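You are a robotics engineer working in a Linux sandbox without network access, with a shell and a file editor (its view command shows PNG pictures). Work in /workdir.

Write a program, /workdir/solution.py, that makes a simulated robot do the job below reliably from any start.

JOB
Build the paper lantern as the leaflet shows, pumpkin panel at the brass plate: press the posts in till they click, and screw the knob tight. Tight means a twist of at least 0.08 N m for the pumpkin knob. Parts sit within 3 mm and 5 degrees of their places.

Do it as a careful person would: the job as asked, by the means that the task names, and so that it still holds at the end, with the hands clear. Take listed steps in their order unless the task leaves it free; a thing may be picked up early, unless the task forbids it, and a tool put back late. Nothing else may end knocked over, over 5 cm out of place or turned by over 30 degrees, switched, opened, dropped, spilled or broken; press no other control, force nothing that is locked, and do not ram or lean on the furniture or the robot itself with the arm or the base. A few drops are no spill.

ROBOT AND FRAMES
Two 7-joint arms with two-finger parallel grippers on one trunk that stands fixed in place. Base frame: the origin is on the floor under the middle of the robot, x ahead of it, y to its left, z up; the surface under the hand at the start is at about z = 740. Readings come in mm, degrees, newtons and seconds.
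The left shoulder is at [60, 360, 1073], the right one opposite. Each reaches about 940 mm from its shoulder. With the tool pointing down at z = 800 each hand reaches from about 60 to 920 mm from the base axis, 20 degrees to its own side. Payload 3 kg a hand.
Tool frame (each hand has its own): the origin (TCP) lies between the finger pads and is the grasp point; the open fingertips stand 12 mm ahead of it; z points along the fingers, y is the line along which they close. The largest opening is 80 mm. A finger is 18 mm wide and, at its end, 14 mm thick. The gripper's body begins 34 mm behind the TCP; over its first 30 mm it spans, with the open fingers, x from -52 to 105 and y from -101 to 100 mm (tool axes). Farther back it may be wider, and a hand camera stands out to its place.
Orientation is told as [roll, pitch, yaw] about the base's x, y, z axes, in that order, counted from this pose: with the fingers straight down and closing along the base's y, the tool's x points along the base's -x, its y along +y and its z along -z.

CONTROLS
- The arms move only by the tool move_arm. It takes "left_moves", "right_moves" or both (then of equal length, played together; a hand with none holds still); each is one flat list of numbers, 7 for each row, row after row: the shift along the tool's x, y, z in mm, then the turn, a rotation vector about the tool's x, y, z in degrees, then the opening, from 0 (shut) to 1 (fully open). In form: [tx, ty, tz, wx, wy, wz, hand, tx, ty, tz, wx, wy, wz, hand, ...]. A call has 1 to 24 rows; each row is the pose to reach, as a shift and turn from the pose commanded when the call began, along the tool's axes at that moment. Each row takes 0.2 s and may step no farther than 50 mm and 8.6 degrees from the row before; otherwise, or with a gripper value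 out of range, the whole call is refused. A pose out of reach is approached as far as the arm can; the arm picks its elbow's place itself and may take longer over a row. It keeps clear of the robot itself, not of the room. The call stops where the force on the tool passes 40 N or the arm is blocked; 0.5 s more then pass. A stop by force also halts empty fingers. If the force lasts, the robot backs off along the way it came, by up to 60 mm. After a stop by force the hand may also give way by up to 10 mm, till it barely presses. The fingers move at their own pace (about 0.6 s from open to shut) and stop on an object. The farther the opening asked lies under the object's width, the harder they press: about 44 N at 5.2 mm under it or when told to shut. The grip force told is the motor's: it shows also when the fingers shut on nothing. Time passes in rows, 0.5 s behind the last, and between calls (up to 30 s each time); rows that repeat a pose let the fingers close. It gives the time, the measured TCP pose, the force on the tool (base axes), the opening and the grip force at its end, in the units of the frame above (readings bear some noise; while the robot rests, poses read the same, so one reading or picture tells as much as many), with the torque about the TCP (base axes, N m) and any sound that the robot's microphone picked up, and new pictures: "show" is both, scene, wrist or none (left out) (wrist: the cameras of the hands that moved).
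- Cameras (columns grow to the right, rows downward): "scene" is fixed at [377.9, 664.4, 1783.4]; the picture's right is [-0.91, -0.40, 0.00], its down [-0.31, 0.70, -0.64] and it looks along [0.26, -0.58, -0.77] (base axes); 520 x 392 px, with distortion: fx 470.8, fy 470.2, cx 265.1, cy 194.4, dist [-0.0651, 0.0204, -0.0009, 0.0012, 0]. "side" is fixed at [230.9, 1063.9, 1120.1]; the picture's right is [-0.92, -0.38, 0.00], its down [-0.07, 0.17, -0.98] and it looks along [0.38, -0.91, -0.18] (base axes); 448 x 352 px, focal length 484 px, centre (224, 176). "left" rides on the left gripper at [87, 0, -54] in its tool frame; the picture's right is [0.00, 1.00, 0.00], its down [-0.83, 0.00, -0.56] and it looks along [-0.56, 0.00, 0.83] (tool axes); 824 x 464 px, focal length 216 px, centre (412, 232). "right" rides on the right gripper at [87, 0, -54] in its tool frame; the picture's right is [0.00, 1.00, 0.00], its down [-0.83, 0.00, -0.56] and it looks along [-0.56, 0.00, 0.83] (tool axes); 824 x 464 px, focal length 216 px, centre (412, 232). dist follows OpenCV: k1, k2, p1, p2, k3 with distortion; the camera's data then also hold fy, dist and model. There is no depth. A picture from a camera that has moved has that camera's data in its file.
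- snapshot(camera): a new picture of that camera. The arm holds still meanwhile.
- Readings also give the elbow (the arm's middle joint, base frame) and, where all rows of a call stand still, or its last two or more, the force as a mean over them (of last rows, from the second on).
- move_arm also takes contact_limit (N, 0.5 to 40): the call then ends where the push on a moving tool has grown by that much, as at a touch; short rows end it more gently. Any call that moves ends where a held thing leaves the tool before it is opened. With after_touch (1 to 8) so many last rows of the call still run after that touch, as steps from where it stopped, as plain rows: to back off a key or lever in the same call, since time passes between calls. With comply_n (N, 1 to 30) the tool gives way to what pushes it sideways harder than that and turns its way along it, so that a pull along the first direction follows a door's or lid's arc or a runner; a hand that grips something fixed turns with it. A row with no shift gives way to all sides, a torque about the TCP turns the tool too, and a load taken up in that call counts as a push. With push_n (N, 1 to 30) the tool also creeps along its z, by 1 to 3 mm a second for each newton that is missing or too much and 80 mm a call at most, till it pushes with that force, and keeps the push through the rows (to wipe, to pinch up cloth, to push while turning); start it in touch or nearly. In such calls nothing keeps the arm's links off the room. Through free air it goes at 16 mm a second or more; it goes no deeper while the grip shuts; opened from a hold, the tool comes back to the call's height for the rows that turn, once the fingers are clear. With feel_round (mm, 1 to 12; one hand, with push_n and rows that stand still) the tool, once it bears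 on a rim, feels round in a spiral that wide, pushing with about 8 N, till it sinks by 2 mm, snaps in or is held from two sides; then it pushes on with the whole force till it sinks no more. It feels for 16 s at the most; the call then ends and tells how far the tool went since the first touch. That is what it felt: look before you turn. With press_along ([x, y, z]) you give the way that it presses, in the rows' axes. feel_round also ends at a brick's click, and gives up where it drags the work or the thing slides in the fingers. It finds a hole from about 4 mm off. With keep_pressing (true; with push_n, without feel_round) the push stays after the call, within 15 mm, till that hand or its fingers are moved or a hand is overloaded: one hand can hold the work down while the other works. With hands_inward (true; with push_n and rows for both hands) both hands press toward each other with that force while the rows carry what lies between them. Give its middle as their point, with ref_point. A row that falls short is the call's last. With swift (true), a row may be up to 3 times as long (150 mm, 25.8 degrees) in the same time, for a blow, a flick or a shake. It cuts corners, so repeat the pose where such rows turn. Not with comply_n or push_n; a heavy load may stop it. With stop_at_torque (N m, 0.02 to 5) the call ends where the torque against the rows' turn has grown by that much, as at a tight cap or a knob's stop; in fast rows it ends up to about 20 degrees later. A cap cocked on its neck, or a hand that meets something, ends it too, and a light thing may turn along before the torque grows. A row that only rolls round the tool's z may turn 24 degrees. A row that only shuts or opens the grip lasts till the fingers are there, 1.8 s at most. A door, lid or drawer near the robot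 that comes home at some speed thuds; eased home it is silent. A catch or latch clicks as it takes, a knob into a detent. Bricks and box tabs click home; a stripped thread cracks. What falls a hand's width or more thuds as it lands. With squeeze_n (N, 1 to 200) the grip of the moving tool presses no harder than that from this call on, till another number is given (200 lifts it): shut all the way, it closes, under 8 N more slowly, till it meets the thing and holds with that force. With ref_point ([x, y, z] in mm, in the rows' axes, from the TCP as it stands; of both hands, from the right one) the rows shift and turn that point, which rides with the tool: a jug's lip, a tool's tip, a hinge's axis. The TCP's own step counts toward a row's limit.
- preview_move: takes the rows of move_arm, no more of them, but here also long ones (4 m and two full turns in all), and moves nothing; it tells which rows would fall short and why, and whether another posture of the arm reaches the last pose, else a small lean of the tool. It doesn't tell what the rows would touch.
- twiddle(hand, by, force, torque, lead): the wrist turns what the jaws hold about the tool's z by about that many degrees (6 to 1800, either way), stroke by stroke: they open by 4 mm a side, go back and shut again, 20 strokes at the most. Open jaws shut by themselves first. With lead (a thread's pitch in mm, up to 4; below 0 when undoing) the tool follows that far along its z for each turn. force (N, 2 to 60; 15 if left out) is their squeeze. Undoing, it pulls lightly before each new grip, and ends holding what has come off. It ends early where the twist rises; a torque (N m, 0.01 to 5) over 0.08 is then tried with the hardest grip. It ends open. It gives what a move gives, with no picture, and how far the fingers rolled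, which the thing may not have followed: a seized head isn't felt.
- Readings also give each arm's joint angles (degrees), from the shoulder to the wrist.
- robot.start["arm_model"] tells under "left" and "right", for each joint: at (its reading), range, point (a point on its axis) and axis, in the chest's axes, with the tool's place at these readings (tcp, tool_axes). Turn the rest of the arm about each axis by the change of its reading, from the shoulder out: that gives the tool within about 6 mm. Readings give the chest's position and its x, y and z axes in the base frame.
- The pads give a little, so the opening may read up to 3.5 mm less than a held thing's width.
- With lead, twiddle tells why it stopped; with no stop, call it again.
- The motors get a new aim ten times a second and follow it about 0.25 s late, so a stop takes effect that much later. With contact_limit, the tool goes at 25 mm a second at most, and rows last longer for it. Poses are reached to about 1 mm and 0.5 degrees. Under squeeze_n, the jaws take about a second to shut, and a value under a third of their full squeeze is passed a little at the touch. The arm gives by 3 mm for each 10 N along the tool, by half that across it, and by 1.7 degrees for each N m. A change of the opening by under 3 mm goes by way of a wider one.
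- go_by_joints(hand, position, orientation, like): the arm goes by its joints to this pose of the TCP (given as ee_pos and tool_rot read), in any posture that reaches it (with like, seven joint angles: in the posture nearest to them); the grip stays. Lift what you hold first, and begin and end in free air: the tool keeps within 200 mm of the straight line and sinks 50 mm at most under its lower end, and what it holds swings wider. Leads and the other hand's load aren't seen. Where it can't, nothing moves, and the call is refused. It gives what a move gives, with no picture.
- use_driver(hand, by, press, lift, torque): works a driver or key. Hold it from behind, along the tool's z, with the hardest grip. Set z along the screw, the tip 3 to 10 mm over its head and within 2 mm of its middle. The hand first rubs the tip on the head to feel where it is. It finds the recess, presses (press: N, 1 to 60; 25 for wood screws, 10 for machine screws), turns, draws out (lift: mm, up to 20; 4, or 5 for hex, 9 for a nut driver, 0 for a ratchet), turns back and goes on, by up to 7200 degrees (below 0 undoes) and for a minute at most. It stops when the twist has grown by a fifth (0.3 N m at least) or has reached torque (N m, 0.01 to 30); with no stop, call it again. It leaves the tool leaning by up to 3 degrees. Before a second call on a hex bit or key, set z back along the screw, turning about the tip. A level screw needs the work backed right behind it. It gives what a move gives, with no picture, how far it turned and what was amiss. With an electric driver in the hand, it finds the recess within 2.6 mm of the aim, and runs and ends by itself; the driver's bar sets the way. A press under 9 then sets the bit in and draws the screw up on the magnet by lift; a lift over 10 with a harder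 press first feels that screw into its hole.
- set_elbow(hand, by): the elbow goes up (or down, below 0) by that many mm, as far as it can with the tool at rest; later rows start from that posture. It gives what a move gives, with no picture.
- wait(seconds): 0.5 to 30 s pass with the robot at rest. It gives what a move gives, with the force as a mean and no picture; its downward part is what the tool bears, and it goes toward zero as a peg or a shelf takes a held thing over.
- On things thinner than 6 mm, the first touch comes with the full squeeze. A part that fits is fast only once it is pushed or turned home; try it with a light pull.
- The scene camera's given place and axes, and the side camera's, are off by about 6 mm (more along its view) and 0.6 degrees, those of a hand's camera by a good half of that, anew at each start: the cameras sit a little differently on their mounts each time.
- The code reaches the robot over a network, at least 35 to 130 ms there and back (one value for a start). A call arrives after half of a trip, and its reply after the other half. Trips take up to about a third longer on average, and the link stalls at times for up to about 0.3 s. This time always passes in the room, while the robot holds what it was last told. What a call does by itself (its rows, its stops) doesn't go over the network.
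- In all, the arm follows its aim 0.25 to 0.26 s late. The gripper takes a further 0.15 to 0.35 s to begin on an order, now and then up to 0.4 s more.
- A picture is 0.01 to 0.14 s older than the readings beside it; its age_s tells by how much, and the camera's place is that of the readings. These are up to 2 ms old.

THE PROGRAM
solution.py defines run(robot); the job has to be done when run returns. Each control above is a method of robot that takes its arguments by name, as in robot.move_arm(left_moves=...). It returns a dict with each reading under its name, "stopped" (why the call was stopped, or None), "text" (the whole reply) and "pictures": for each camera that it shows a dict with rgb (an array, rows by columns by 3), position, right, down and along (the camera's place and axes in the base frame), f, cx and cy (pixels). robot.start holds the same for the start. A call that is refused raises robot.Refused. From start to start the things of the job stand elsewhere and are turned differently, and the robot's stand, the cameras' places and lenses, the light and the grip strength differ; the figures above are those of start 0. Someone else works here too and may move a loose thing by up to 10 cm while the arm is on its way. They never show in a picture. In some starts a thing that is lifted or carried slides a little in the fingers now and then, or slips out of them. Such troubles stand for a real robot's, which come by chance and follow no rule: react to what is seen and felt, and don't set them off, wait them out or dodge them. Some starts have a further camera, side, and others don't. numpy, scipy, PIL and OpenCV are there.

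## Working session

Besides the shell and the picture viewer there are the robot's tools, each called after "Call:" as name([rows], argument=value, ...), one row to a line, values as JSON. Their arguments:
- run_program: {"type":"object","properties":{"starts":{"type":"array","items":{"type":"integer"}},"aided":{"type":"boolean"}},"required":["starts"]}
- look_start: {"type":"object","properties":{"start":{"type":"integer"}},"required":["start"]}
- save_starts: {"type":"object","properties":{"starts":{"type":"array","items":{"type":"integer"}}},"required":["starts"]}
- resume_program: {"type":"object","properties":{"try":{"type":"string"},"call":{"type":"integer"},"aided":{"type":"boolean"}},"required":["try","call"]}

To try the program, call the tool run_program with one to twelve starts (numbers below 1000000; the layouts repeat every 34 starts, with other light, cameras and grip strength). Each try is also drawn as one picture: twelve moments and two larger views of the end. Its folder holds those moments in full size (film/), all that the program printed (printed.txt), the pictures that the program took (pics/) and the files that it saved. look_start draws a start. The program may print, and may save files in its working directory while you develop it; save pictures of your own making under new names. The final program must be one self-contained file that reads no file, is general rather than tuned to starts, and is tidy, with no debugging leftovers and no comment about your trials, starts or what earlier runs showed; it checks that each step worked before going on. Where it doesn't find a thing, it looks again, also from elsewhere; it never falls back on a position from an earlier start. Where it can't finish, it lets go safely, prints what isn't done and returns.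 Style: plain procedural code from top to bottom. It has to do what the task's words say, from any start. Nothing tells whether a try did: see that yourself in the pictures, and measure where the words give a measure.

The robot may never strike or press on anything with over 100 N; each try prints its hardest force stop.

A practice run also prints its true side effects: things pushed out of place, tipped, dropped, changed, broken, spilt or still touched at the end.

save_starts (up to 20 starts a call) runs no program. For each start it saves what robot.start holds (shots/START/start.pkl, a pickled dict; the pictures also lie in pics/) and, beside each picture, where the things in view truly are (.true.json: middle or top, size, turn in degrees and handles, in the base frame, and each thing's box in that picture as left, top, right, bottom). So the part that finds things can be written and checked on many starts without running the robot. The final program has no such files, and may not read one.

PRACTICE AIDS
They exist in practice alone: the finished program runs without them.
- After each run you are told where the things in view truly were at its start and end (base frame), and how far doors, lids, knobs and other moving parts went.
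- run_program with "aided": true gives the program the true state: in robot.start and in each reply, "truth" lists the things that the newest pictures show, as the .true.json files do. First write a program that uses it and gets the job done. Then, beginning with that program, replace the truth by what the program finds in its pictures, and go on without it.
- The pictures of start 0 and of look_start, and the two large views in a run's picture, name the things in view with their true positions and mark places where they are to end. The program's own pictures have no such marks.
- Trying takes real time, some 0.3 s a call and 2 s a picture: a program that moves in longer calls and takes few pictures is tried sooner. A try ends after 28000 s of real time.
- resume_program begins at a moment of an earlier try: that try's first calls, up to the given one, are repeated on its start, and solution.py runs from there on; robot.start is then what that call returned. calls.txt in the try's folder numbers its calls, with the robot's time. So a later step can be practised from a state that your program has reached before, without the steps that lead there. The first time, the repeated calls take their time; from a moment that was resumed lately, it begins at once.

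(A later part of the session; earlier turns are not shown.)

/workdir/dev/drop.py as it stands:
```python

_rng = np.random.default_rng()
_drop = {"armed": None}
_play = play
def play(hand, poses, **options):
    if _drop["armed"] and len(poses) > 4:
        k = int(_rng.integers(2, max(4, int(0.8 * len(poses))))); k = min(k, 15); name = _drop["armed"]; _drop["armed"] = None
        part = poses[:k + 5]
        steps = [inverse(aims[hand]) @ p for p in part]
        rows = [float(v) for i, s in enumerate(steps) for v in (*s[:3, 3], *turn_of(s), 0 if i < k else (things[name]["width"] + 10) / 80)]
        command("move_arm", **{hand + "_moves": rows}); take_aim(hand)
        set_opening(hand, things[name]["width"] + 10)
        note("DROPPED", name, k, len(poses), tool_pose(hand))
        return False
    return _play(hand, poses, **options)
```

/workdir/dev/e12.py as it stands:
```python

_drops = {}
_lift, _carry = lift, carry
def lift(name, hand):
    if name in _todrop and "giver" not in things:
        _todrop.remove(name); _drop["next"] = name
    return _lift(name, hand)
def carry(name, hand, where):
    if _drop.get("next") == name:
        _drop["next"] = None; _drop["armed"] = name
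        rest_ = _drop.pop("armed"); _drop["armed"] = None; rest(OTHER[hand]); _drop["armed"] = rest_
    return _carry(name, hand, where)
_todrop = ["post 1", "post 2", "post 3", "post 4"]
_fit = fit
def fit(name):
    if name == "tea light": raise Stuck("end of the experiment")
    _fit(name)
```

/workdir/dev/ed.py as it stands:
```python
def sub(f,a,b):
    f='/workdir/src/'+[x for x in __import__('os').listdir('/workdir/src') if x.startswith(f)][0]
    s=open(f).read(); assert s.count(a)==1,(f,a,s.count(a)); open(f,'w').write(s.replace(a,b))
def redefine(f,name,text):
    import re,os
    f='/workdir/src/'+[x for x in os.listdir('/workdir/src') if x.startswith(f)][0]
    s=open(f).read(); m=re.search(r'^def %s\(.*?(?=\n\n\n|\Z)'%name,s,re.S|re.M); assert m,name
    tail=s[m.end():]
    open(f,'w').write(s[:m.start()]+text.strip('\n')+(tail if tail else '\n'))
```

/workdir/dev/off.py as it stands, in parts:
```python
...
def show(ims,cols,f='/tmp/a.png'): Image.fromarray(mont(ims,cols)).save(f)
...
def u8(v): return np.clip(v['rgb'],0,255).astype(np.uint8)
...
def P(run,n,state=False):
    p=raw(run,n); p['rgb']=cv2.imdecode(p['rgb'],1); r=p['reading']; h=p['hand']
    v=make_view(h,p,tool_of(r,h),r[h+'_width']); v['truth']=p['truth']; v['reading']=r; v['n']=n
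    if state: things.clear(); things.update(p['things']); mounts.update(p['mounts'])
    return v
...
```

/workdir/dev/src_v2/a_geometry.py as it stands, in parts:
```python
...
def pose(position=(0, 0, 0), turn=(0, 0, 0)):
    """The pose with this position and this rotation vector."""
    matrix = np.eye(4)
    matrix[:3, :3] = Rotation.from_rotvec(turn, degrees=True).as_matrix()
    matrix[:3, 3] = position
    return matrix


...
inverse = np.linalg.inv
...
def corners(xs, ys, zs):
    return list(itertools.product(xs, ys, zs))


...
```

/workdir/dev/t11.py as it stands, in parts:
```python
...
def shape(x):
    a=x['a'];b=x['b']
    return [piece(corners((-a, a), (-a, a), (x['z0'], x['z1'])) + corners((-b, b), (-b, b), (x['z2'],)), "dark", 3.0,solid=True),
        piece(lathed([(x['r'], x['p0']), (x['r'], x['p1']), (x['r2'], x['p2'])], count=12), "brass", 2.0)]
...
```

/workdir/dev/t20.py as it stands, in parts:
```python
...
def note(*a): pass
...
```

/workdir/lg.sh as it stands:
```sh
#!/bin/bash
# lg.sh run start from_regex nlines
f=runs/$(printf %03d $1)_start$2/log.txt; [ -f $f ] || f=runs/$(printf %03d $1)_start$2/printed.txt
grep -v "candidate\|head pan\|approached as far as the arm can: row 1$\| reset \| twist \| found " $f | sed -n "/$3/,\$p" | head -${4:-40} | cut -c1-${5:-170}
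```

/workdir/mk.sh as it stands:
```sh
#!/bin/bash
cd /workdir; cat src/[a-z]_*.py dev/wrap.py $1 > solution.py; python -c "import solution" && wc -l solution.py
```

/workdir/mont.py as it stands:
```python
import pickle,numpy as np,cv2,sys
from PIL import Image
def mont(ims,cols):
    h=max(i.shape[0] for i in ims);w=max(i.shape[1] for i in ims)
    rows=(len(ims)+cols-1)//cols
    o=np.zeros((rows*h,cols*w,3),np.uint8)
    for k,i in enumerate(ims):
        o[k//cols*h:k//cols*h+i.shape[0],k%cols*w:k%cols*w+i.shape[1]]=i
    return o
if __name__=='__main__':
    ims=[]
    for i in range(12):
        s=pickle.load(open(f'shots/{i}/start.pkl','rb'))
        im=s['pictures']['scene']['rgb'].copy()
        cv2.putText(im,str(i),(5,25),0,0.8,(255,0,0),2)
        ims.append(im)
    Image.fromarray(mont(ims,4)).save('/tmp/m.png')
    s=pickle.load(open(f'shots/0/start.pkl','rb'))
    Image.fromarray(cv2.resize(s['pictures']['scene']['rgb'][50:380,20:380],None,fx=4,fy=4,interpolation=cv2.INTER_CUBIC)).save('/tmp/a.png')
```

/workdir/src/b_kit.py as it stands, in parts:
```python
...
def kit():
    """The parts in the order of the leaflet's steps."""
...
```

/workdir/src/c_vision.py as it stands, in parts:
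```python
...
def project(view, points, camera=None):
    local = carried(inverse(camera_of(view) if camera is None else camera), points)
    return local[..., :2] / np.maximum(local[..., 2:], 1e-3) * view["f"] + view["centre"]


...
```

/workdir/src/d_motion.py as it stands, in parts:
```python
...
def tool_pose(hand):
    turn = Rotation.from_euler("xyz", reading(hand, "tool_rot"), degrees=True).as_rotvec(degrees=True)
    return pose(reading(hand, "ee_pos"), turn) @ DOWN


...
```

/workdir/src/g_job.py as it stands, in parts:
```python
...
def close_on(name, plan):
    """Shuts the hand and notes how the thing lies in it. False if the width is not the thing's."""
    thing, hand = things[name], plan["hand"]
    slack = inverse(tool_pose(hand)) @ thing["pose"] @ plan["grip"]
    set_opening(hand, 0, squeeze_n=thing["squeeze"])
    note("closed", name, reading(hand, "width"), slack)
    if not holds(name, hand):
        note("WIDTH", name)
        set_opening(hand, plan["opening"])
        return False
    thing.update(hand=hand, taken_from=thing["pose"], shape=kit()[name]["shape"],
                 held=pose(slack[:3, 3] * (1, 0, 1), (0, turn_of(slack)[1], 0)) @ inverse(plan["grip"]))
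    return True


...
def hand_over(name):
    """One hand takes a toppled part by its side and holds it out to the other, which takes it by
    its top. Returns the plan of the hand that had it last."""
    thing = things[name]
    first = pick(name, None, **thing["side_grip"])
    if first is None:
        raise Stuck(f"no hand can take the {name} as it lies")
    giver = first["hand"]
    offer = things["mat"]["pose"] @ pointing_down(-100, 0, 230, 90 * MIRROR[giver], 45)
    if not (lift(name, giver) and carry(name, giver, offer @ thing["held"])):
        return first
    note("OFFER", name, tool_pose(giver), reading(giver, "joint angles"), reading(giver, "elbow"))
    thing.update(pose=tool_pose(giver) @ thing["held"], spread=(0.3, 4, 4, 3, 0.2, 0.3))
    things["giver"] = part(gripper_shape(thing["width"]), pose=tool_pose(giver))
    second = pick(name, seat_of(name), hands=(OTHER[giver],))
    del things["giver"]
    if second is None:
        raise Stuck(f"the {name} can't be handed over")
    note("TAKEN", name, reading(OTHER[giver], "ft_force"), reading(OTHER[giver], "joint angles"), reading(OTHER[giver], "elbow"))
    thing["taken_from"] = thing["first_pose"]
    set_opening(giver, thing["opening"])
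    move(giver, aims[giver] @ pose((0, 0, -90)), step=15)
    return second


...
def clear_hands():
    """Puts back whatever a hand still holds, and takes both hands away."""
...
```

```bash
cd /workdir/dev && python - <<'E'
from ed import *
sub('e_','DOUBT','0.5')
sub('g_','''    thing.update(hand=hand, taken_from=thing["pose"], shape=kit()[name]["shape"],
''','''    thing.update({key: kit()[name][key] for key in ("shape", "spread", "leans")}, hand=hand, taken_from=thing["pose"],
''')
sub('g_','''    thing.update(pose=tool_pose(giver) @ thing["held"], spread=(0.3, 4, 4, 3, 0.2, 0.3))
''','''    thing.update(pose=tool_pose(giver) @ thing["held"], spread=(0.3, 4, 4, 3, 0.2, 0.3),
                 leans=[inverse(thing["held"]) @ pose(turn=(0, swing, 0)) @ thing["held"] for swing in (-12, -6, 6, 12)])
''')
E
cd ..; for f in runs/0{0,1}*/log.txt runs/020*/log.txt; do grep -H -B3 -A2 " LOST " $f | grep -v "candidate" | cut -c1-170; done 2>/dev/null | head -70; grep -c SLID runs/01[5-9]*/log.txt runs/020*/log.txt | grep -v ":0"
```

```text
runs/018_start23/log.txt-283s c168 p46 measure tea light <857.3 -277.0 746.4|-0.3 -0.1 0.0> 0.97 0.78
runs/018_start23/log.txt-287s c169 p46 closed tea light 36.7 <-0.2 -7.4 -0.9|0.0 -0.2 -0.3>
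runs/018_start23/log.txt-      >> stopped in row 7 (right hand): the held thing left the tool; the commanded pose is now the measured one
runs/018_start23/log.txt:291s c171 p46 LOST tea light
runs/018_start23/log.txt-      TRUE p47 battery tea light (874.0, -270.0, 762.0) 176.0 12
runs/018_start29/log.txt-799s c422 p109 measure roof <619.1 -336.1 745.8|0.1 0.0 6.1> 0.99 0.98
runs/018_start29/log.txt-802s c423 p109 closed roof 33.9 <-0.5 -0.5 0.9|-0.2 0.1 -0.0>
runs/018_start29/log.txt-      >> stopped in row 7 (right hand): the held thing left the tool; the commanded pose is now the measured one
runs/018_start29/log.txt:805s c425 p109 LOST roof
runs/020_start1003/log.txt-345s c207 p57 closed acorn panel 2.4 <-0.3 -0.3 -0.3|0.2 -0.0 0.2>
runs/020_start1003/log.txt-      >> heard: thud
runs/020_start1003/log.txt-      >> stopped in row 19 (right hand): the held thing left the tool; the commanded pose is now the measured one
runs/020_start1003/log.txt:351s c209 p57 LOST acorn panel
runs/016_start10/log.txt:2
runs/016_start11/log.txt:1
runs/016_start16/log.txt:2
runs/016_start19/log.txt:3
runs/016_start2/log.txt:2
runs/016_start9/log.txt:2
runs/018_start18/log.txt:1
runs/018_start22/log.txt:3
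runs/018_start23/log.txt:2
runs/018_start25/log.txt:2
runs/018_start29/log.txt:1
runs/019_start41/log.txt:1
runs/019_start42/log.txt:2
runs/020_start1001/log.txt:1
runs/020_start1008/log.txt:1
runs/020_start1009/log.txt:1
runs/020_start1010/log.txt:1
```

```bash
cd /workdir && python - <<'E'
s=open('dev/e12.py').read()
s=s[:s.index('_todrop = ')]+'''_todrop = ["tea light", "acorn panel", "leaf panel", "bat panel", "pumpkin panel", "roof", "knob"]
_fit = fit
def fit(name):
    try: _fit(name)
    except Stuck as e:
        note("STUCK", name, str(e)); print(e); clear_hands()
'''
open('dev/e13.py','w').write(s)
s=open('dev/drop.py').read()
s=s.replace("k = int(_rng.integers(2, max(4, int(0.8 * len(poses))))); k = min(k, 15)","k = int(_rng.integers(min(4, len(poses) - 2), len(poses))); k = min(k, 18)")
open('dev/drop.py','w').write(s)
E
./mk.sh "dev/drop.py dev/e13.py"
```

```text
1456 solution.py
```

Call:
run_program(starts=[9,12,14,27], aided=true)

```text
start 9: the program ran to its end; ended at 1446 s after 885 calls; force stops 0; side effects: none; picture: runs/025_start9/film.png
truly, at the start (base frame, mm): battery tea light middle [585.0, -139.0, 764.0], turned 82.0 degrees; pumpkin lantern panel middle [795.0, 65.0, 800.0], turned -90.0 degrees; bat lantern panel middle [795.0, -405.0, 800.0], turned -90.0 degrees; leaf lantern panel middle [795.0, 195.0, 800.0], turned -90.0 degrees; acorn lantern panel middle [795.0, -275.0, 800.0], turned -90.0 degrees; lantern roof middle [604.0, -459.0, 771.0], turned 102.0 degrees; corner post middle [640.0, 235.0, 812.0], turned -90.0 degrees; corner post middle [640.0, 173.0, 812.0], turned -90.0 degrees; corner post middle [640.0, 111.0, 812.0], turned -90.0 degrees; corner post middle [640.0, 49.0,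 812.0], turned -90.0 degrees; pumpkin knob middle [691.0, -297.0, 760.0], turned 10.0 degrees; lantern project board middle [710.0, -105.0, 754.0], turned -90.0 degrees; lantern foot middle [740.0, -105.0, 757.0], turned -90.0 degrees
truly, at the end (base frame, mm): battery tea light middle [691.0, -68.0, 780.0], turned 23.0 degrees; pumpkin lantern panel middle [678.0, -55.0, 791.0], turned 137.0 degrees; bat lantern panel middle [777.0, -231.0, 770.0], turned -56.0 degrees; leaf lantern panel middle [805.0, 209.0, 769.0], turned 89.0 degrees; acorn lantern panel middle [773.0, -202.0, 766.0], turned 28.0 degrees; lantern roof middle [703.0, -241.0, 771.0], turned -92.0 degrees; corner post middle [649.0, -15.0, 816.0], turned -96.0 degrees; corner post middle [639.0, -109.0, 816.0], turned -96.0 degrees; corner post middle [743.0, -25.0, 816.0], turned -96.0 degrees; corner post middle [732.0, -119.0, 816.0], turned -96.0 degrees; pumpkin knob middle [691.0, -297.0, 760.0], turned 10.0 degrees
the tea light is out of the hands' reach
no hand can take the acorn panel as it lies
no hand can take the leaf panel as it lies
no hand can take the bat panel as it lies
no hand can take the pumpkin panel as it lies
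the roof is not to be found
the knob is not to be found
The lantern is built, and its knob is tight.
c148 p41 SLID post 4; c173 p46 DROPPED tea light; c173 p46 LOST tea light; c240 p64 STUCK tea light; c253 p67 DROPPED acorn panel; c253 p67 LOST acorn panel; c321 p85 STUCK acorn panel; c336 p88 DROPPED leaf panel; c336 p88 LOST leaf panel; c415 p111 SLID leaf panel; c415 p111 GONE foot; c464 p125 LOST leaf panel; c530 p143 STUCK leaf panel; c544 p146 DROPPED bat panel; c544 p146 LOST bat panel; c611 p164 STUCK bat panel; c626 p167 DROPPED pumpkin panel; c626 p167 LOST pumpkin panel; c695 p185 STUCK pumpkin panel; c706 p188 LOST roof; c741 p197 DROPPED roof 11; c741 p197 LOST roof; c808 p215 S
real 1742 cpu 210 calls 885

start 12: the program ran to its end; ended at 1163 s after 764 calls; force stops 0; side effects: none; picture: runs/025_start12/film.png
truly, at the start (base frame, mm): battery tea light middle [570.0, -115.0, 759.0], turned 160.0 degrees; pumpkin lantern panel middle [845.0, 115.0, 800.0], turned -90.0 degrees; bat lantern panel middle [845.0, -355.0, 800.0], turned -90.0 degrees; leaf lantern panel middle [845.0, 245.0, 800.0], turned -90.0 degrees; acorn lantern panel middle [845.0, -225.0, 800.0], turned -90.0 degrees; lantern roof middle [731.0, -324.0, 771.0], turned -94.0 degrees; corner post middle [690.0, 285.0, 812.0], turned -90.0 degrees; corner post middle [690.0, 223.0, 812.0], turned -90.0 degrees; corner post middle [690.0, 161.0, 812.0], turned -90.0 degrees; corner post middle [690.0, 99.0, 812.0], turned -90.0 degrees; pumpkin knob middle [713.0, -160.0, 760.0], turned -40.0 degrees; lantern project board middle [760.0, -55.0, 754.0], turned -90.0 degrees; lantern foot middle [790.0, -55.0, 757.0], turned -90.0 degrees
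truly, at the end (base frame, mm): battery tea light middle [712.0, -15.0, 780.0], turned 148.0 degrees; pumpkin lantern panel middle [622.0, 102.0, 760.0], turned 165.0 degrees; bat lantern panel middle [710.0, -61.0, 816.0], turned -3.0 degrees; leaf lantern panel middle [689.0, 85.0, 763.0], turned 86.0 degrees; acorn lantern panel middle [726.0, 113.0, 759.0], turned 122.0 degrees; lantern roof middle [712.0, -13.0, 897.0], turned -94.0 degrees; corner post middle [668.0, 36.0, 816.0], turned -94.0 degrees; corner post middle [662.0, -58.0, 816.0], turned -93.0 degrees; corner post middle [762.0, 30.0, 816.0], turned -94.0 degrees; corner post middle [756.0, -64.0, 816.0], turned -94.0 degrees; pumpkin knob middle [712.0, -13.0, 928.0], turned 49.0 degrees
no hand can take the acorn panel as it lies
no hand can take the leaf panel as it lies
no hand can take the pumpkin panel as it lies
The lantern is built, and its knob is tight.
c80 p23 SLID post 1; c170 p46 DROPPED tea light; c170 p46 LOST tea light; c229 p63 DROPPED acorn panel; c229 p63 LOST acorn panel; c293 p81 STUCK acorn panel; c307 p84 DROPPED leaf panel; c307 p84 LOST leaf panel; c376 p102 STUCK leaf panel; c389 p105 DROPPED bat panel; c389 p105 LOST bat panel; c469 p128 SLID bat panel; c493 p133 DROPPED pumpkin panel; c493 p133 LOST pumpkin panel; c559 p151 STUCK pumpkin panel; c573 p154 DROPPED roof 4; c573 p154 LOST roof; c628 p169 DROPPED knob 5; c628 p169 LOST knob
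real 1690 cpu 105 calls 764

start 14: the program ran to its end; ended at 1058 s after 672 calls; force stops 0; side effects: none; picture: runs/025_start14/film.png
truly, at the start (base frame, mm): battery tea light middle [854.0, -129.0, 764.0], turned 18.0 degrees; pumpkin lantern panel middle [795.0, 165.0, 800.0], turned -90.0 degrees; bat lantern panel middle [795.0, -305.0, 800.0], turned -90.0 degrees; leaf lantern panel middle [795.0, 295.0, 800.0], turned -90.0 degrees; acorn lantern panel middle [795.0, -175.0, 800.0], turned -90.0 degrees; lantern roof middle [589.0, -219.0, 771.0], turned -88.0 degrees; corner post middle [640.0, 335.0, 812.0], turned -90.0 degrees; corner post middle [640.0, 273.0, 812.0], turned -90.0 degrees; corner post middle [640.0, 211.0, 812.0], turned -90.0 degrees; corner post middle [640.0, 149.0, 812.0], turned -90.0 degrees; pumpkin knob middle [757.0, -231.0, 760.0], turned 76.0 degrees; lantern foot middle [740.0, -5.0, 757.0], turned -90.0 degrees; lantern project board middle [710.0, -5.0, 754.0], turned -90.0 degrees
truly, at the end (base frame, mm): battery tea light middle [718.0, 4.0, 780.0], turned -13.0 degrees; pumpkin lantern panel middle [749.0, 176.0, 762.0], turned -1.0 degrees; bat lantern panel middle [721.0, -58.0, 800.0], turned -4.0 degrees; leaf lantern panel middle [778.0, 96.0, 786.0], turned 179.0 degrees; acorn lantern panel middle [721.0, 51.0, 816.0], turned 178.0 degrees; lantern roof middle [719.0, 4.0, 897.0], turned 178.0 degrees; corner post middle [673.0, 52.0, 816.0], turned -92.0 degrees; corner post middle [670.0, -42.0, 816.0], turned -92.0 degrees; corner post middle [767.0, 49.0, 816.0], turned -92.0 degrees; corner post middle [764.0, -45.0, 816.0], turned -92.0 degrees; pumpkin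 knob middle [730.0, -80.0, 760.0], turned -179.0 degrees
no hand can take the leaf panel as it lies
no hand can take the bat panel as it lies
no hand can take the pumpkin panel as it lies
the knob is out of the hands' reach
The lantern is built, and its knob is tight.
c170 p45 DROPPED tea light; c170 p45 LOST tea light; c245 p66 DROPPED acorn panel; c245 p66 LOST acorn panel; c350 p93 DROPPED leaf panel; c350 p93 LOST leaf panel; c416 p111 STUCK leaf panel; c431 p114 DROPPED bat panel; c431 p114 LOST bat panel; c498 p132 STUCK bat panel; c511 p135 DROPPED pumpkin panel; c511 p135 LOST pumpkin panel; c577 p153 STUCK pumpkin panel; c592 p156 DROPPED roof 5; c592 p156 LOST roof; c648 p171 DROPPED knob 18; c648 p171 LOST knob; c669 p177 STUCK knob the
real 1341 cpu 133 calls 672

start 27: the program ran to its end; ended at 1425 s after 896 calls; force stops 0; side effects: none; picture: runs/025_start27/film.png
truly, at the start (base frame, mm): battery tea light middle [591.0, 54.0, 761.0], turned 13.0 degrees; pumpkin lantern panel middle [845.0, 165.0, 800.0], turned -90.0 degrees; bat lantern panel middle [845.0, -305.0, 800.0], turned -90.0 degrees; leaf lantern panel middle [845.0, 295.0, 800.0], turned -90.0 degrees; acorn lantern panel middle [845.0, -175.0, 800.0], turned -90.0 degrees; lantern roof middle [724.0, -365.0, 771.0], turned 124.0 degrees; corner post middle [690.0, 335.0, 812.0], turned -90.0 degrees; corner post middle [690.0, 273.0, 812.0], turned -90.0 degrees; corner post middle [690.0, 211.0, 812.0], turned -90.0 degrees; corner post middle [690.0, 149.0, 812.0], turned -90.0 degrees; pumpkin knob middle [722.0, -242.0, 760.0], turned 2.0 degrees; lantern project board middle [760.0, -5.0, 754.0], turned -90.0 degrees; lantern foot middle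 [790.0, -5.0, 757.0], turned -90.0 degrees
truly, at the end (base frame, mm): battery tea light middle [737.0, 8.0, 786.0], turned 13.0 degrees; pumpkin lantern panel middle [723.0, 115.0, 757.0], turned -91.0 degrees; bat lantern panel middle [791.0, -349.0, 747.0], turned 15.0 degrees; leaf lantern panel middle [770.0, 12.0, 816.0], turned -90.0 degrees; acorn lantern panel middle [772.0, -175.0, 747.0], turned -17.0 degrees; lantern roof middle [723.0, 12.0, 897.0], turned -180.0 degrees; corner post middle [676.0, 58.0, 816.0], turned -90.0 degrees; corner post middle [677.0, -36.0, 816.0], turned -90.0 degrees; corner post middle [770.0, 59.0, 816.0], turned -90.0 degrees; corner post middle [771.0, -35.0, 816.0], turned -90.0 degrees; pumpkin knob middle [723.0, -41.0, 888.0], turned -107.0 degrees
the tea light is out of the hands' reach
no hand can take the acorn panel as it lies
no hand can take the bat panel as it lies
no hand can take the pumpkin panel as it lies
the knob is out of the hands' reach
The lantern is built, and its knob is tight.
c107 p30 MISS post 2; c179 p48 DROPPED tea light; c179 p48 LOST tea light; c243 p66 STUCK tea light; c257 p69 DROPPED acorn panel; c257 p69 LOST acorn panel; c324 p87 STUCK acorn panel; c339 p90 DROPPED leaf panel; c339 p90 LOST leaf panel; c413 p111 GONE leaf panel; c489 p132 GONE leaf panel; c571 p153 OFFER leaf panel; c579 p156 TAKEN leaf panel; c612 p162 DROPPED bat panel; c612 p162 LOST bat panel; c679 p180 STUCK bat panel; c694 p183 DROPPED pumpkin panel; c694 p183 LOST pumpkin panel; c760 p201 STUCK pumpkin panel; c774 p204 DROPPED roof 5; c774 p204 LOST roof; c873 p231 DROPPED knob 18;
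real 1773 cpu 177 calls 896
```

```bash
cd /workdir; for s in 9 12 14 27; do echo == $s; grep -A3 " LOST " runs/025_start$s/log.txt | grep "LOST\|TRUE" | cut -c1-110; done; ls runs/025_start9 | head -20
```

```text
== 9
271s c173 p46 LOST tea light
      TRUE p47 battery tea light (686.0, -59.0, 780.0) 29.0 0
406s c253 p67 LOST acorn panel
      TRUE p68 acorn lantern panel (772.0, -210.0, 760.0) 28.0 76
536s c336 p88 LOST leaf panel
      TRUE p89 leaf lantern panel (733.0, 21.0, 797.0) 158.0 19
775s c464 p125 LOST leaf panel
904s c544 p146 LOST bat panel
      TRUE p147 bat lantern panel (785.0, -218.0, 767.0) -62.0 91
      TRUE p147 acorn lantern panel (775.0, -202.0, 760.0) 25.0 77
1034s c626 p167 LOST pumpkin panel
      TRUE p168 pumpkin lantern panel (678.0, -55.0, 791.0) 137.0 80
1165s c706 p188 LOST roof
      TRUE p189 lantern roof (603.0, -460.0, 771.0) 102.0 0
1221s c741 p197 LOST roof
      TRUE p198 bat lantern panel (777.0, -231.0, 770.0) -56.0 76
      TRUE p198 acorn lantern panel (773.0, -202.0, 766.0) 28.0 82
      TRUE p198 lantern roof (703.0, -241.0, 771.0) -92.0 160
== 12
263s c170 p46 LOST tea light
      TRUE p47 battery tea light (577.0, -93.0, 759.0) 153.0 0
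349s c229 p63 LOST acorn panel
      TRUE p64 acorn lantern panel (726.0, 113.0, 757.0) 123.0 83
465s c307 p84 LOST leaf panel
      TRUE p85 leaf lantern panel (686.0, 82.0, 763.0) 84.0 90
      TRUE p85 acorn lantern panel (726.0, 113.0, 759.0) 123.0 90
585s c389 p105 LOST bat panel
      TRUE p106 bat lantern panel (793.0, -243.0, 800.0) -56.0 0
737s c493 p133 LOST pumpkin panel
      TRUE p134 battery tea light (710.0, -15.0, 780.0) 151.0 0
      TRUE p134 pumpkin lantern panel (625.0, 101.0, 762.0) 163.0 86
859s c573 p154 LOST roof
      TRUE p155 lantern roof (726.0, -257.0, 771.0) -92.0 0
942s c628 p169 LOST knob
      TRUE p170 pumpkin knob (713.0, -142.0, 760.0) -29.0 0
== 14
263s c170 p45 LOST tea light
      TRUE p46 battery tea light (748.0, -292.0, 764.0) 19.0 0
373s c245 p66 LOST acorn panel
      TRUE p67 acorn lantern panel (763.0, -83.0, 800.0) -124.0 6
533s c350 p93 LOST leaf panel
      TRUE p94 leaf lantern panel (768.0, 91.0, 794.0) 159.0 30
659s c431 p114 LOST bat panel
      TRUE p115 bat lantern panel (721.0, -58.0, 800.0) -5.0 7
785s c511 p135 LOST pumpkin panel
      TRUE p136 pumpkin lantern panel (749.0, 175.0, 762.0) -1.0 95
      TRUE p136 leaf lantern panel (778.0, 97.0, 786.0) 179.0 43
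912s c592 p156 LOST roof
      TRUE p157 lantern roof (638.0, -132.0, 771.0) -89.0 0
999s c648 p171 LOST knob
      TRUE p172 pumpkin knob (730.0, -80.0, 760.0) -179.0 0
== 27
280s c179 p48 LOST tea light
420s c257 p69 LOST acorn panel
546s c339 p90 LOST leaf panel
959s c612 p162 LOST bat panel
1088s c694 p183 LOST pumpkin panel
1214s c774 p204 LOST roof
1377s c873 p231 LOST knob
calls.txt
film
film.png
log.txt
p0.pkl
p1.pkl
p10.pkl
p100.pkl
p101.pkl
p102.pkl
p103.pkl
p104.pkl
p105.pkl
p106.pkl
p107.pkl
p108.pkl
p109.pkl
p11.pkl
p110.pkl
p111.pkl
```

```bash
cd /workdir && for s in 9 12 14 27; do echo == $s; grep " closer \|STUCK" runs/025_start$s/log.txt | cut -c1-150; done
```

```text
== 9
375s c240 p64 closer tea light <687.5 -58.9 774.0|-2.0 82.7 -6.1> 0.36 0.57 [-0.99 -0.09  0.13] [0.66 0.68 0.72 0.75]
375s c240 p64 STUCK tea light the tea light is out of the hands' reach
503s c321 p85 closer acorn panel <771.8 -209.8 760.3|40.7 68.1 -51.7> 0.85 0.99 [-0.97  0.    0.24] [0.99 0.96 0.98 1.00]
503s c321 p85 closer acorn panel <771.9 -209.9 760.3|-102.3 60.7 79.7> 0.85 0.94 [-0.97 -0.   -0.24] [0.97 0.94 0.95 0.94]
503s c321 p85 STUCK acorn panel no hand can take the acorn panel as it lies
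632s c402 p106 closer leaf panel <733.1 20.2 798.3|-91.2 135.3 15.8> 0.64 0.82 [-0.33  0.   -0.94] [0.57 0.93 0.86 0.79]
632s c402 p106 closer leaf panel <733.2 20.5 797.3|18.7 12.8 -110.9> 0.64 0.93 [-0.33 -0.    0.94] [0.58 0.94 0.89 0.88]
873s c530 p143 closer leaf panel <804.8 208.9 769.3|127.7 -0.7 126.1> 0.82 1.00 [ 1.    0.   -0.01] [0.97 0.98 0.99 0.98]
873s c530 p143 closer leaf panel <804.9 208.9 769.3|-0.6 -89.3 -0.5> 0.82 0.98 [ 1.   -0.    0.01] [0.95 0.97 0.98 0.96]
873s c530 p143 STUCK leaf panel no hand can take the leaf panel as it lies
1004s c611 p164 closer bat panel <785.4 -218.0 767.3|108.3 14.4 -104.2> 0.85 0.96 [-0.97  0.22  0.02] [0.96 0.98 0.97 0.93]
1004s c611 p164 closer bat panel <785.3 -218.0 767.2|-32.1 85.5 11.7> 0.85 1.00 [-0.97 -0.23 -0.02] [0.99 0.98 0.98 0.97]
1004s c611 p164 STUCK bat panel no hand can take the bat panel as it lies
1139s c695 p185 closer pumpkin panel <678.2 -55.3 791.2|9.2 -83.9 58.7> 0.67 0.96 [ 0.86 -0.48  0.18] [0.93 0.97 0.91 0.98]
1139s c695 p185 closer pumpkin panel <678.1 -55.3 791.2|-107.6 -76.9 -109.9> 0.67 0.87 [ 0.86  0.48 -0.18] [0.90 0.93 0.88 0.86]
1139s c695 p185 STUCK pumpkin panel no hand can take the pumpkin panel as it lies
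1322s c808 p215 closer roof <788.9 -224.2 773.3|-2.3 -15.9 35.8> 0.19 0.26 [ 0.24 -0.12  0.96] [0.36 0.37 0.32 0.27]
1322s c808 p215 STUCK roof the roof is not to be found
1437s c882 p234 closer knob <718.5 -41.4 794.6|0.0 0.0 0.0> 0.22 0.47 [0. 0. 1.] [0.62 0.81 0.28 1.00]
1437s c882 p234 STUCK knob the knob is not to be found
== 12
435s c293 p81 closer acorn panel <726.0 113.1 756.6|26.9 -79.7 23.4> 0.80 0.98 [0.99 0.07 0.12] [0.95 0.96 0.96 0.92]
435s c293 p81 closer acorn panel <726.0 113.1 756.6|-115.2 -29.3 -100.0> 0.80 0.92 [ 0.99 -0.08 -0.12] [0.92 0.89 0.91 0.90]
435s c293 p81 STUCK acorn panel no hand can take the acorn panel as it lies
558s c376 p102 closer leaf panel <686.5 82.5 762.2|-5.2 -89.6 -4.6> 0.76 0.97 [ 1.   -0.01  0.01] [0.90 0.97 0.94 0.92]
558s c376 p102 closer leaf panel <685.9 82.7 763.6|121.7 -5.4 124.8> 0.76 0.92 [1.   0.02 0.03] [0.89 0.92 0.90 0.90]
558s c376 p102 STUCK leaf panel no hand can take the leaf panel as it lies
674s c455 p123 closer bat panel <793.1 -243.4 800.3|-172.1 -52.4 -0.1> 0.54 0.89 [ 0. -0. -1.] [0.66 0.88 0.82 0.56]
674s c455 p123 closer bat panel <793.2 -243.4 800.0|-0.0 -0.1 33.7> 0.54 1.00 [ 0. -0.  1.] [0.85 0.87 0.82 0.75]
829s c559 p151 closer pumpkin panel <624.9 100.7 762.0|-67.7 57.6 39.4> 0.64 0.98 [-0.91 -0.42  0.06] [0.97 0.96 0.93 0.99]
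829s c559 p151 closer pumpkin panel <624.9 100.7 762.0|90.7 41.8 -60.9> 0.64 0.93 [-0.91  0.42 -0.06] [0.95 0.94 0.89 0.93]
829s c559 p151 STUCK pumpkin panel no hand can take the pumpkin panel as it lies
== 14
464s c311 p84 closer acorn panel <762.8 -83.2 800.0|170.1 -52.6 8.8> 0.53 0.90 [ 0.1   0.   -0.99] [0.92 0.91 0.95 0.85]
464s c311 p84 closer acorn panel <762.9 -83.2 799.7|-1.8 -5.7 -34.3> 0.53 0.94 [ 0.1  -0.    0.99] [0.97 0.91 0.98 0.90]
628s c416 p111 closer leaf panel <767.4 91.4 793.2|28.7 19.8 -107.8> 0.53 0.95 [-0.5  -0.    0.87] [0.86 0.86 0.91 0.91]
628s c416 p111 closer leaf panel <767.9 91.1 793.2|-87.1 126.6 22.8> 0.53 0.93 [-0.5  -0.01 -0.87] [0.86 0.88 0.90 0.86]
628s c416 p111 STUCK leaf panel no hand can take the leaf panel as it lies
753s c498 p132 closer bat panel <720.9 -58.2 799.8|117.6 -129.5 7.6> 0.64 0.87 [ 0.12 -0.01 -0.99] [0.81 0.81 0.73 0.80]
753s c498 p132 closer bat panel <720.9 -58.2 799.9|-5.6 -5.6 -95.4> 0.64 0.97 [0.12 0.01 0.99] [0.76 0.85 0.77 0.88]
753s c498 p132 STUCK bat panel no hand can take the bat panel as it lies
881s c577 p153 closer pumpkin panel <749.2 175.6 762.7|-78.2 63.0 55.1> 0.50 0.99 [-0.96 -0.25 -0.09] [0.96 0.96 0.96 0.99]
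881s c577 p153 closer pumpkin panel <749.2 175.6 762.7|72.6 54.4 -62.1> 0.50 0.94 [-0.97  0.25  0.09] [0.95 0.95 0.94 0.95]
881s c577 p153 STUCK pumpkin panel no hand can take the pumpkin panel as it lies
1024s c669 p177 STUCK knob the knob is out of the hands' reach
== 27
390s c243 p66 closer tea light <736.8 7.3 778.0|-39.6 82.9 -6.5> 0.47 0.62 [-0.87 -0.5  -0.03] [0.72 0.68 0.63 0.80]
390s c243 p66 STUCK tea light the tea light is out of the hands' reach
514s c324 p87 closer acorn panel <771.6 -174.9 747.2|-81.9 -60.3 -81.8> 0.83 0.95 [ 1.  0. -0.] [0.98 0.98 0.97 0.91]
514s c324 p87 closer acorn panel <771.6 -174.8 747.2|56.4 -76.7 56.5> 0.83 1.00 [ 1. -0. -0.] [0.99 1.00 1.00 0.96]
514s c324 p87 STUCK acorn panel no hand can take the acorn panel as it lies
639s c406 p108 closer leaf panel <759.8 143.0 793.7|74.5 73.8 65.2> 0.79 0.88 [-0.    0.99 -0.12] [0.80 0.77 0.68 0.93]
639s c406 p108 closer leaf panel <760.1 142.9 793.7|-64.7 -63.5 72.0> 0.79 0.96 [-0.   -0.99  0.12] [0.83 0.85 0.77 0.96]
750s c481 p129 closer leaf panel <759.6 142.8 793.5|74.7 73.6 65.3> 0.80 0.91 [-0.    0.99 -0.12] [0.83 0.80 0.67 0.92]
750s c481 p129 closer leaf panel <760.0 142.8 793.4|-64.6 -63.7 71.7> 0.80 0.98 [ 0.   -0.99  0.12] [0.86 0.83 0.74 0.96]
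862s c557 p150 closer leaf panel <760.1 142.9 793.6|-64.7 -63.6 71.8> 0.79 0.96 [-0.   -0.99  0.12] [0.86 0.82 0.77 0.97]
862s c557 p150 closer leaf panel <759.8 142.9 793.6|74.6 73.7 65.3> 0.79 0.89 [-0.    0.99 -0.12] [0.81 0.74 0.69 0.92]
1056s c679 p180 closer bat panel <789.8 -334.8 757.3|-67.4 76.9 83.4> 0.74 0.80 [-0.97  0.24 -0.  ] [0.82 0.82 0.87 0.78]
1056s c679 p180 closer bat panel <789.7 -334.7 757.4|57.3 81.3 -74.8> 0.74 0.84 [-0.97 -0.24 -0.  ] [0.82 0.85 0.90 0.82]
1056s c679 p180 STUCK bat panel no hand can take the bat panel as it lies
1183s c760 p201 closer pumpkin panel <723.1 115.6 756.7|-121.6 14.1 -121.0> 0.74 0.92 [ 0.98 -0.21 -0.01] [0.94 0.96 0.95 0.97]
1183s c760 p201 closer pumpkin panel <723.2 115.6 756.7|8.9 -89.4 -10.4> 0.74 1.00 [0.98 0.21 0.01] [0.98 0.99 0.99 0.99]
1183s c760 p201 STUCK pumpkin panel no hand can take the pumpkin panel as it lies
1317s c840 p222 closer roof <740.2 -251.3 771.3|13.9 9.0 22.7> 0.63 0.95 [-0.1   0.26  0.96] [0.94 0.90 0.90 0.92]
1403s c894 p237 STUCK knob the knob is out of the hands' reach
```

```bash
cd /workdir && ./lg.sh 25 9 "closer leaf" 24 160; echo; grep -B8 -A2 "c706 p188 LOST" runs/025_start9/log.txt | cut -c1-160; echo; ./lg.sh 25 27 "closer leaf" 32 160; echo; sed -n '/LOST knob/,$p' runs/025_start27/log.txt | cut -c1-150 | head -20;  sed -n '/LOST knob/,$p' runs/025_start14/log.txt | cut -c1-150 | head
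```

```text
632s c402 p106 closer leaf panel <733.1 20.2 798.3|-91.2 135.3 15.8> 0.64 0.82 [-0.33  0.   -0.94] [0.57 0.93 0.86 0.79]
632s c402 p106 closer leaf panel <733.2 20.5 797.3|18.7 12.8 -110.9> 0.64 0.93 [-0.33 -0.    0.94] [0.58 0.94 0.89 0.88]
632s c402 p106 plan leaf panel left 90 [709.8   15.83 835.05  11.23 -21.99 -24.82] 0 0 4.00 [ -0. -20.  94.]
642s c405 p107 measure leaf panel <739.9 37.1 746.3|18.9 12.2 -110.7> 1.00 0.65
645s c407 p108 measure leaf panel <740.1 37.2 745.5|18.7 12.6 -111.0> 0.99 0.63
647s c409 p109 measure leaf panel <740.2 36.8 746.0|18.9 12.3 -110.9> 1.00 0.62
649s c410 p109 closed leaf panel 2.9 <0.5 -0.3 -0.7|-0.0 -0.3 0.0>
      TRUE p110 battery tea light (691.0, -67.0, 780.0) 23.0 0
      TRUE p110 leaf lantern panel (733.0, -53.0, 958.0) 90.0 12
      TRUE p110 corner post (649.0, -15.0, 816.0) -96.0 0
      TRUE p110 corner post (639.0, -109.0, 816.0) -96.0 0
      TRUE p110 corner post (743.0, -25.0, 816.0) -96.0 0
      TRUE p110 corner post (732.0, -119.0, 816.0) -96.0 0
      TRUE p110 lantern foot (691.0, -67.0, 757.0) -96.0 0
655s c414 p110 held leaf panel <0.0 -0.1 -0.0|-0.0 0.0 -0.0> 0.36
655s c415 p111    loose <1.2 -0.0 5.6|-0.0 11.8 0.0> [0.37 0.14] [0.95 0.98]
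655s c415 p111 SLID leaf panel <1.2 -0.0 5.6|-0.0 11.8 0.0>
655s c415 p111 measure foot <688.4 -64.1 746.0|0.0 0.0 -3.0> 0.40 0.46
655s c415 p111 GONE foot
      TRUE p112 leaf lantern panel (733.0, -54.0, 957.0) 90.0 12
      >> heard: thud
      >> stopped in row 7 (left hand): the held thing left the tool; the commanded pose is now the measured one
      TRUE p115 leaf lantern panel (805.0, 209.0, 769.0) 89.0 94
      >> stopped in row 1 (left hand): the held thing left the tool; the commanded pose is now the measured one

1139s c695 p185 closer pumpkin panel <678.2 -55.3 791.2|9.2 -83.9 58.7> 0.67 0.96 [ 0.86 -0.48  0.18] [0.93 0.97 0.91 0.98]
1139s c695 p185 closer pumpkin panel <678.1 -55.3 791.2|-107.6 -76.9 -109.9> 0.67 0.87 [ 0.86  0.48 -0.18] [0.90 0.93 0.88 0.86]
1139s c695 p185 STUCK pumpkin panel no hand can take the pumpkin panel as it lies
1151s c697 p185 plan roof right 0 [ 604.25 -458.93  781.74    0.12   -0.12   12.05] 0 0 9.00 [ 0.  0. 36.]
1154s c700 p186 measure roof <603.9 -459.2 746.2|-0.1 -0.0 12.0> 0.99 0.94
1158s c702 p187 measure roof <603.7 -459.0 745.9|-0.1 0.1 11.9> 1.00 0.97
1161s c704 p188 measure roof <603.7 -459.0 745.6|-0.0 0.0 11.9> 0.99 0.91
1163s c705 p188 closed roof 33.9 <0.0 0.3 -1.4|0.0 -0.2 0.2>
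1165s c706 p188 LOST roof
      TRUE p189 lantern roof (603.0, -460.0, 771.0) 102.0 0
1193s c727 p194 candidate roof <603.4 -459.8 745.6|-0.1 -0.2 11.9> 0.95 [0.97 1.00]

639s c406 p108 closer leaf panel <759.8 143.0 793.7|74.5 73.8 65.2> 0.79 0.88 [-0.    0.99 -0.12] [0.80 0.77 0.68 0.93]
639s c406 p108 closer leaf panel <760.1 142.9 793.7|-64.7 -63.5 72.0> 0.79 0.96 [-0.   -0.99  0.12] [0.83 0.85 0.77 0.96]
639s c406 p108 plan leaf panel left 90 [ 802.08  142.46  815.79   -0.14    6.9  -180.8 ] 0 0 9.00 [ -0. -27.  15.]
650s c409 p109 measure leaf panel <813.4 141.9 787.3|-64.8 -63.5 71.8> 0.98 0.67
652s c411 p110 measure leaf panel <813.4 142.6 787.3|-64.0 -64.0 71.7> 0.97 0.94
655s c413 p111 measure leaf panel <813.4 142.6 787.3|-64.0 -64.0 71.7> 0.00 0.00
655s c413 p111 GONE leaf panel
663s c416 p111 elbow left 50.47 [ -32.1  314.3 1382.3]
750s c481 p129 closer leaf panel <759.6 142.8 793.5|74.7 73.6 65.3> 0.80 0.91 [-0.    0.99 -0.12] [0.83 0.80 0.67 0.92]
750s c481 p129 closer leaf panel <760.0 142.8 793.4|-64.6 -63.7 71.7> 0.80 0.98 [ 0.   -0.99  0.12] [0.86 0.83 0.74 0.96]
757s c482 p129 plan leaf panel left 90 [ 802.01  142.23  815.62    0.12    6.82 -180.82] 0 0 9.00 [ -0. -27.  15.]
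760s c485 p130 measure leaf panel <813.5 141.7 787.2|-64.5 -63.3 71.9> 0.99 0.69
763s c487 p131 measure leaf panel <813.6 141.8 787.1|-64.7 -63.1 71.8> 0.99 0.81
766s c489 p132 measure leaf panel <813.6 141.8 787.1|-64.7 -63.1 71.8> 0.00 0.00
766s c489 p132 GONE leaf panel
774s c492 p132 elbow left 51.54 [ -31.9  313.5 1382.6]
862s c557 p150 closer leaf panel <760.1 142.9 793.6|-64.7 -63.6 71.8> 0.79 0.96 [-0.   -0.99  0.12] [0.86 0.82 0.77 0.97]
862s c557 p150 closer leaf panel <759.8 142.9 793.6|74.6 73.7 65.3> 0.79 0.89 [-0.    0.99 -0.12] [0.81 0.74 0.69 0.92]
869s c558 p150 plan leaf panel left 90 [ 757.43  142.97  821.08   -0.44  -23.2  -180.79] 0 0 4.00 [ -0. -27.  60.]
872s c560 p150 elbow left 60.81 [ 311.1  336.2 1280.5]
873s c562 p151 measure leaf panel <814.0 141.6 787.0|-64.8 -63.6 71.6> 1.00 0.96
876s c564 p152 measure leaf panel <813.8 141.6 786.3|-64.7 -63.4 72.0> 1.00 0.39
878s c566 p153 measure leaf panel <814.5 142.3 786.0|-65.2 -64.3 71.6> 1.00 0.98
881s c567 p153 closed leaf panel 2.6 <-0.4 0.2 1.2|0.2 0.9 0.2>
888s c570 p153 elbow left 16.60 [ 264.4  302.8 1319.9]
889s c571 p153 OFFER leaf panel <659.0 -5.0 977.3|100.9 100.7 -41.9> [   7.4   28.    20.2  103.1   50.6   41.9 -102.7] [ 271.4  305.7 1316.1]
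889s c571 p153 plan leaf panel right -90 [ 658.94  -41.36 1002.09   23.82   -0.04   89.9 ] 0 0 9.00 [ 0.  0. 94.]
      TRUE p154 leaf lantern panel (659.0, -29.0, 964.0) -90.0 15
894s c574 p154 measure leaf panel <658.8 -15.3 911.7|-0.2 -21.3 178.6> 0.96 0.41
895s c576 p155 measure leaf panel <658.7 -15.8 911.3|-0.1 -21.3 178.6> 0.97 0.38
898s c578 p156 measure leaf panel <658.6 -15.7 911.9|-0.1 -22.9 178.4> 1.00 0.22
900s c579 p156 closed leaf panel 2.5 <1.1 1.0 -2.2|0.0 -1.2 -0.1>

1377s c873 p231 LOST knob
      >> head pan, tilt: [-4.5, 43.2]
      >> head pan, tilt: [-4.5, 43.2]
      >> head pan, tilt: [-4.5, 43.2]
      TRUE p232 pumpkin knob (723.0, -41.0, 888.0) -107.0 134
      >> head pan, tilt: [-4.5, 43.2]
      >> head pan, tilt: [-4.5, 43.2]
      >> head pan, tilt: [-4.5, 43.2]
      >> head pan, tilt: [-4.5, 43.2]
      >> head pan, tilt: [-4.5, 43.2]
      >> head pan, tilt: [-4.5, 43.2]
      >> head pan, tilt: [-4.5, 43.2]
      >> head pan, tilt: [-4.5, 43.2]
      >> head pan, tilt: [-4.5, 43.2]
      >> head pan, tilt: [-4.5, 43.2]
      >> head pan, tilt: [-4.5, 43.2]
      >> head pan, tilt: [-4.5, 43.2]
1403s c894 p237 candidate knob <683.0 93.3 739.7|0.0 0.0 0.0> 0.84 [0.50 0.58]
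1403s c894 p237 candidate knob <684.3 133.6 749.9|0.0 0.0 0.0> 1.00 [0.33 0.47]
1403s c894 p237 candidate knob <764.7 137.1 746.7|0.0 0.0 0.0> 0.79 [0.67 0.82]
999s c648 p171 LOST knob
      TRUE p172 pumpkin knob (730.0, -80.0, 760.0) -179.0 0
1024s c669 p177 candidate knob <730.5 -80.9 747.1|0.0 0.0 0.0> 1.00 [0.92 0.92]
1024s c669 p177 candidate knob <776.7 131.2 746.6|0.0 0.0 0.0> 0.47 [0.00 0.00]
1024s c669 p177 candidate knob <776.5 176.0 746.0|0.0 0.0 0.0> 0.00 [0.00 0.00]
1024s c669 p177 candidate knob <724.4 135.0 744.7|0.0 0.0 0.0> 0.85 [0.33 0.47]
1024s c669 p177 candidate knob <724.8 215.1 742.0|0.0 0.0 0.0> 0.66 [0.00 0.33]
1024s c669 p177 candidate knob <772.0 138.5 746.0|0.0 0.0 0.0> 0.00 [0.00 0.00]
1024s c669 p177 STUCK knob the knob is out of the hands' reach
1058s c672 p177 reset left 4.25 <429.8 339.9 1059.8|0.0 180.0 -0.2> [1.50 -31.00 1.50 150.80 1.00 60.20 2.20]
```

```bash
cd /workdir/dev && cat > t24.py <<'E'
import off
from off import *
ims=[]
def crop(run,n,c,r=110,sc=380):
    v=P(run,n); pts=np.array(c)+np.array(corners((-1,1),(-1,1),(-.6,.6)))*r/2
    uv=project(v,pts); x0,y0=np.maximum(uv.min(0),0).astype(int); x1,y1=uv.max(0).astype(int); a=u8(v)[y0:y1,x0:x1]
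    k=sc/max(a.shape[:2]); return cv2.resize((255*(a/255.)**.8).astype(np.uint8),None,fx=k,fy=k,interpolation=cv2.INTER_CUBIC)
if __name__=='__main__':
  for run,ns,c in (((25,27),(84,85),(772,-175,747)),((25,27),(198,199),(723,115,757)),((25,9),(82,83),(772,-210,760)),((25,14),(150,151),(749,176,762)),((25,12),(99,100),(686,82,762)),((25,27),(177,178),(790,-335,757))):
    ims+=[crop(run,n,c) for n in ns]
  show(ims,4)
E
python t24.py
```

```text
(no output)
```

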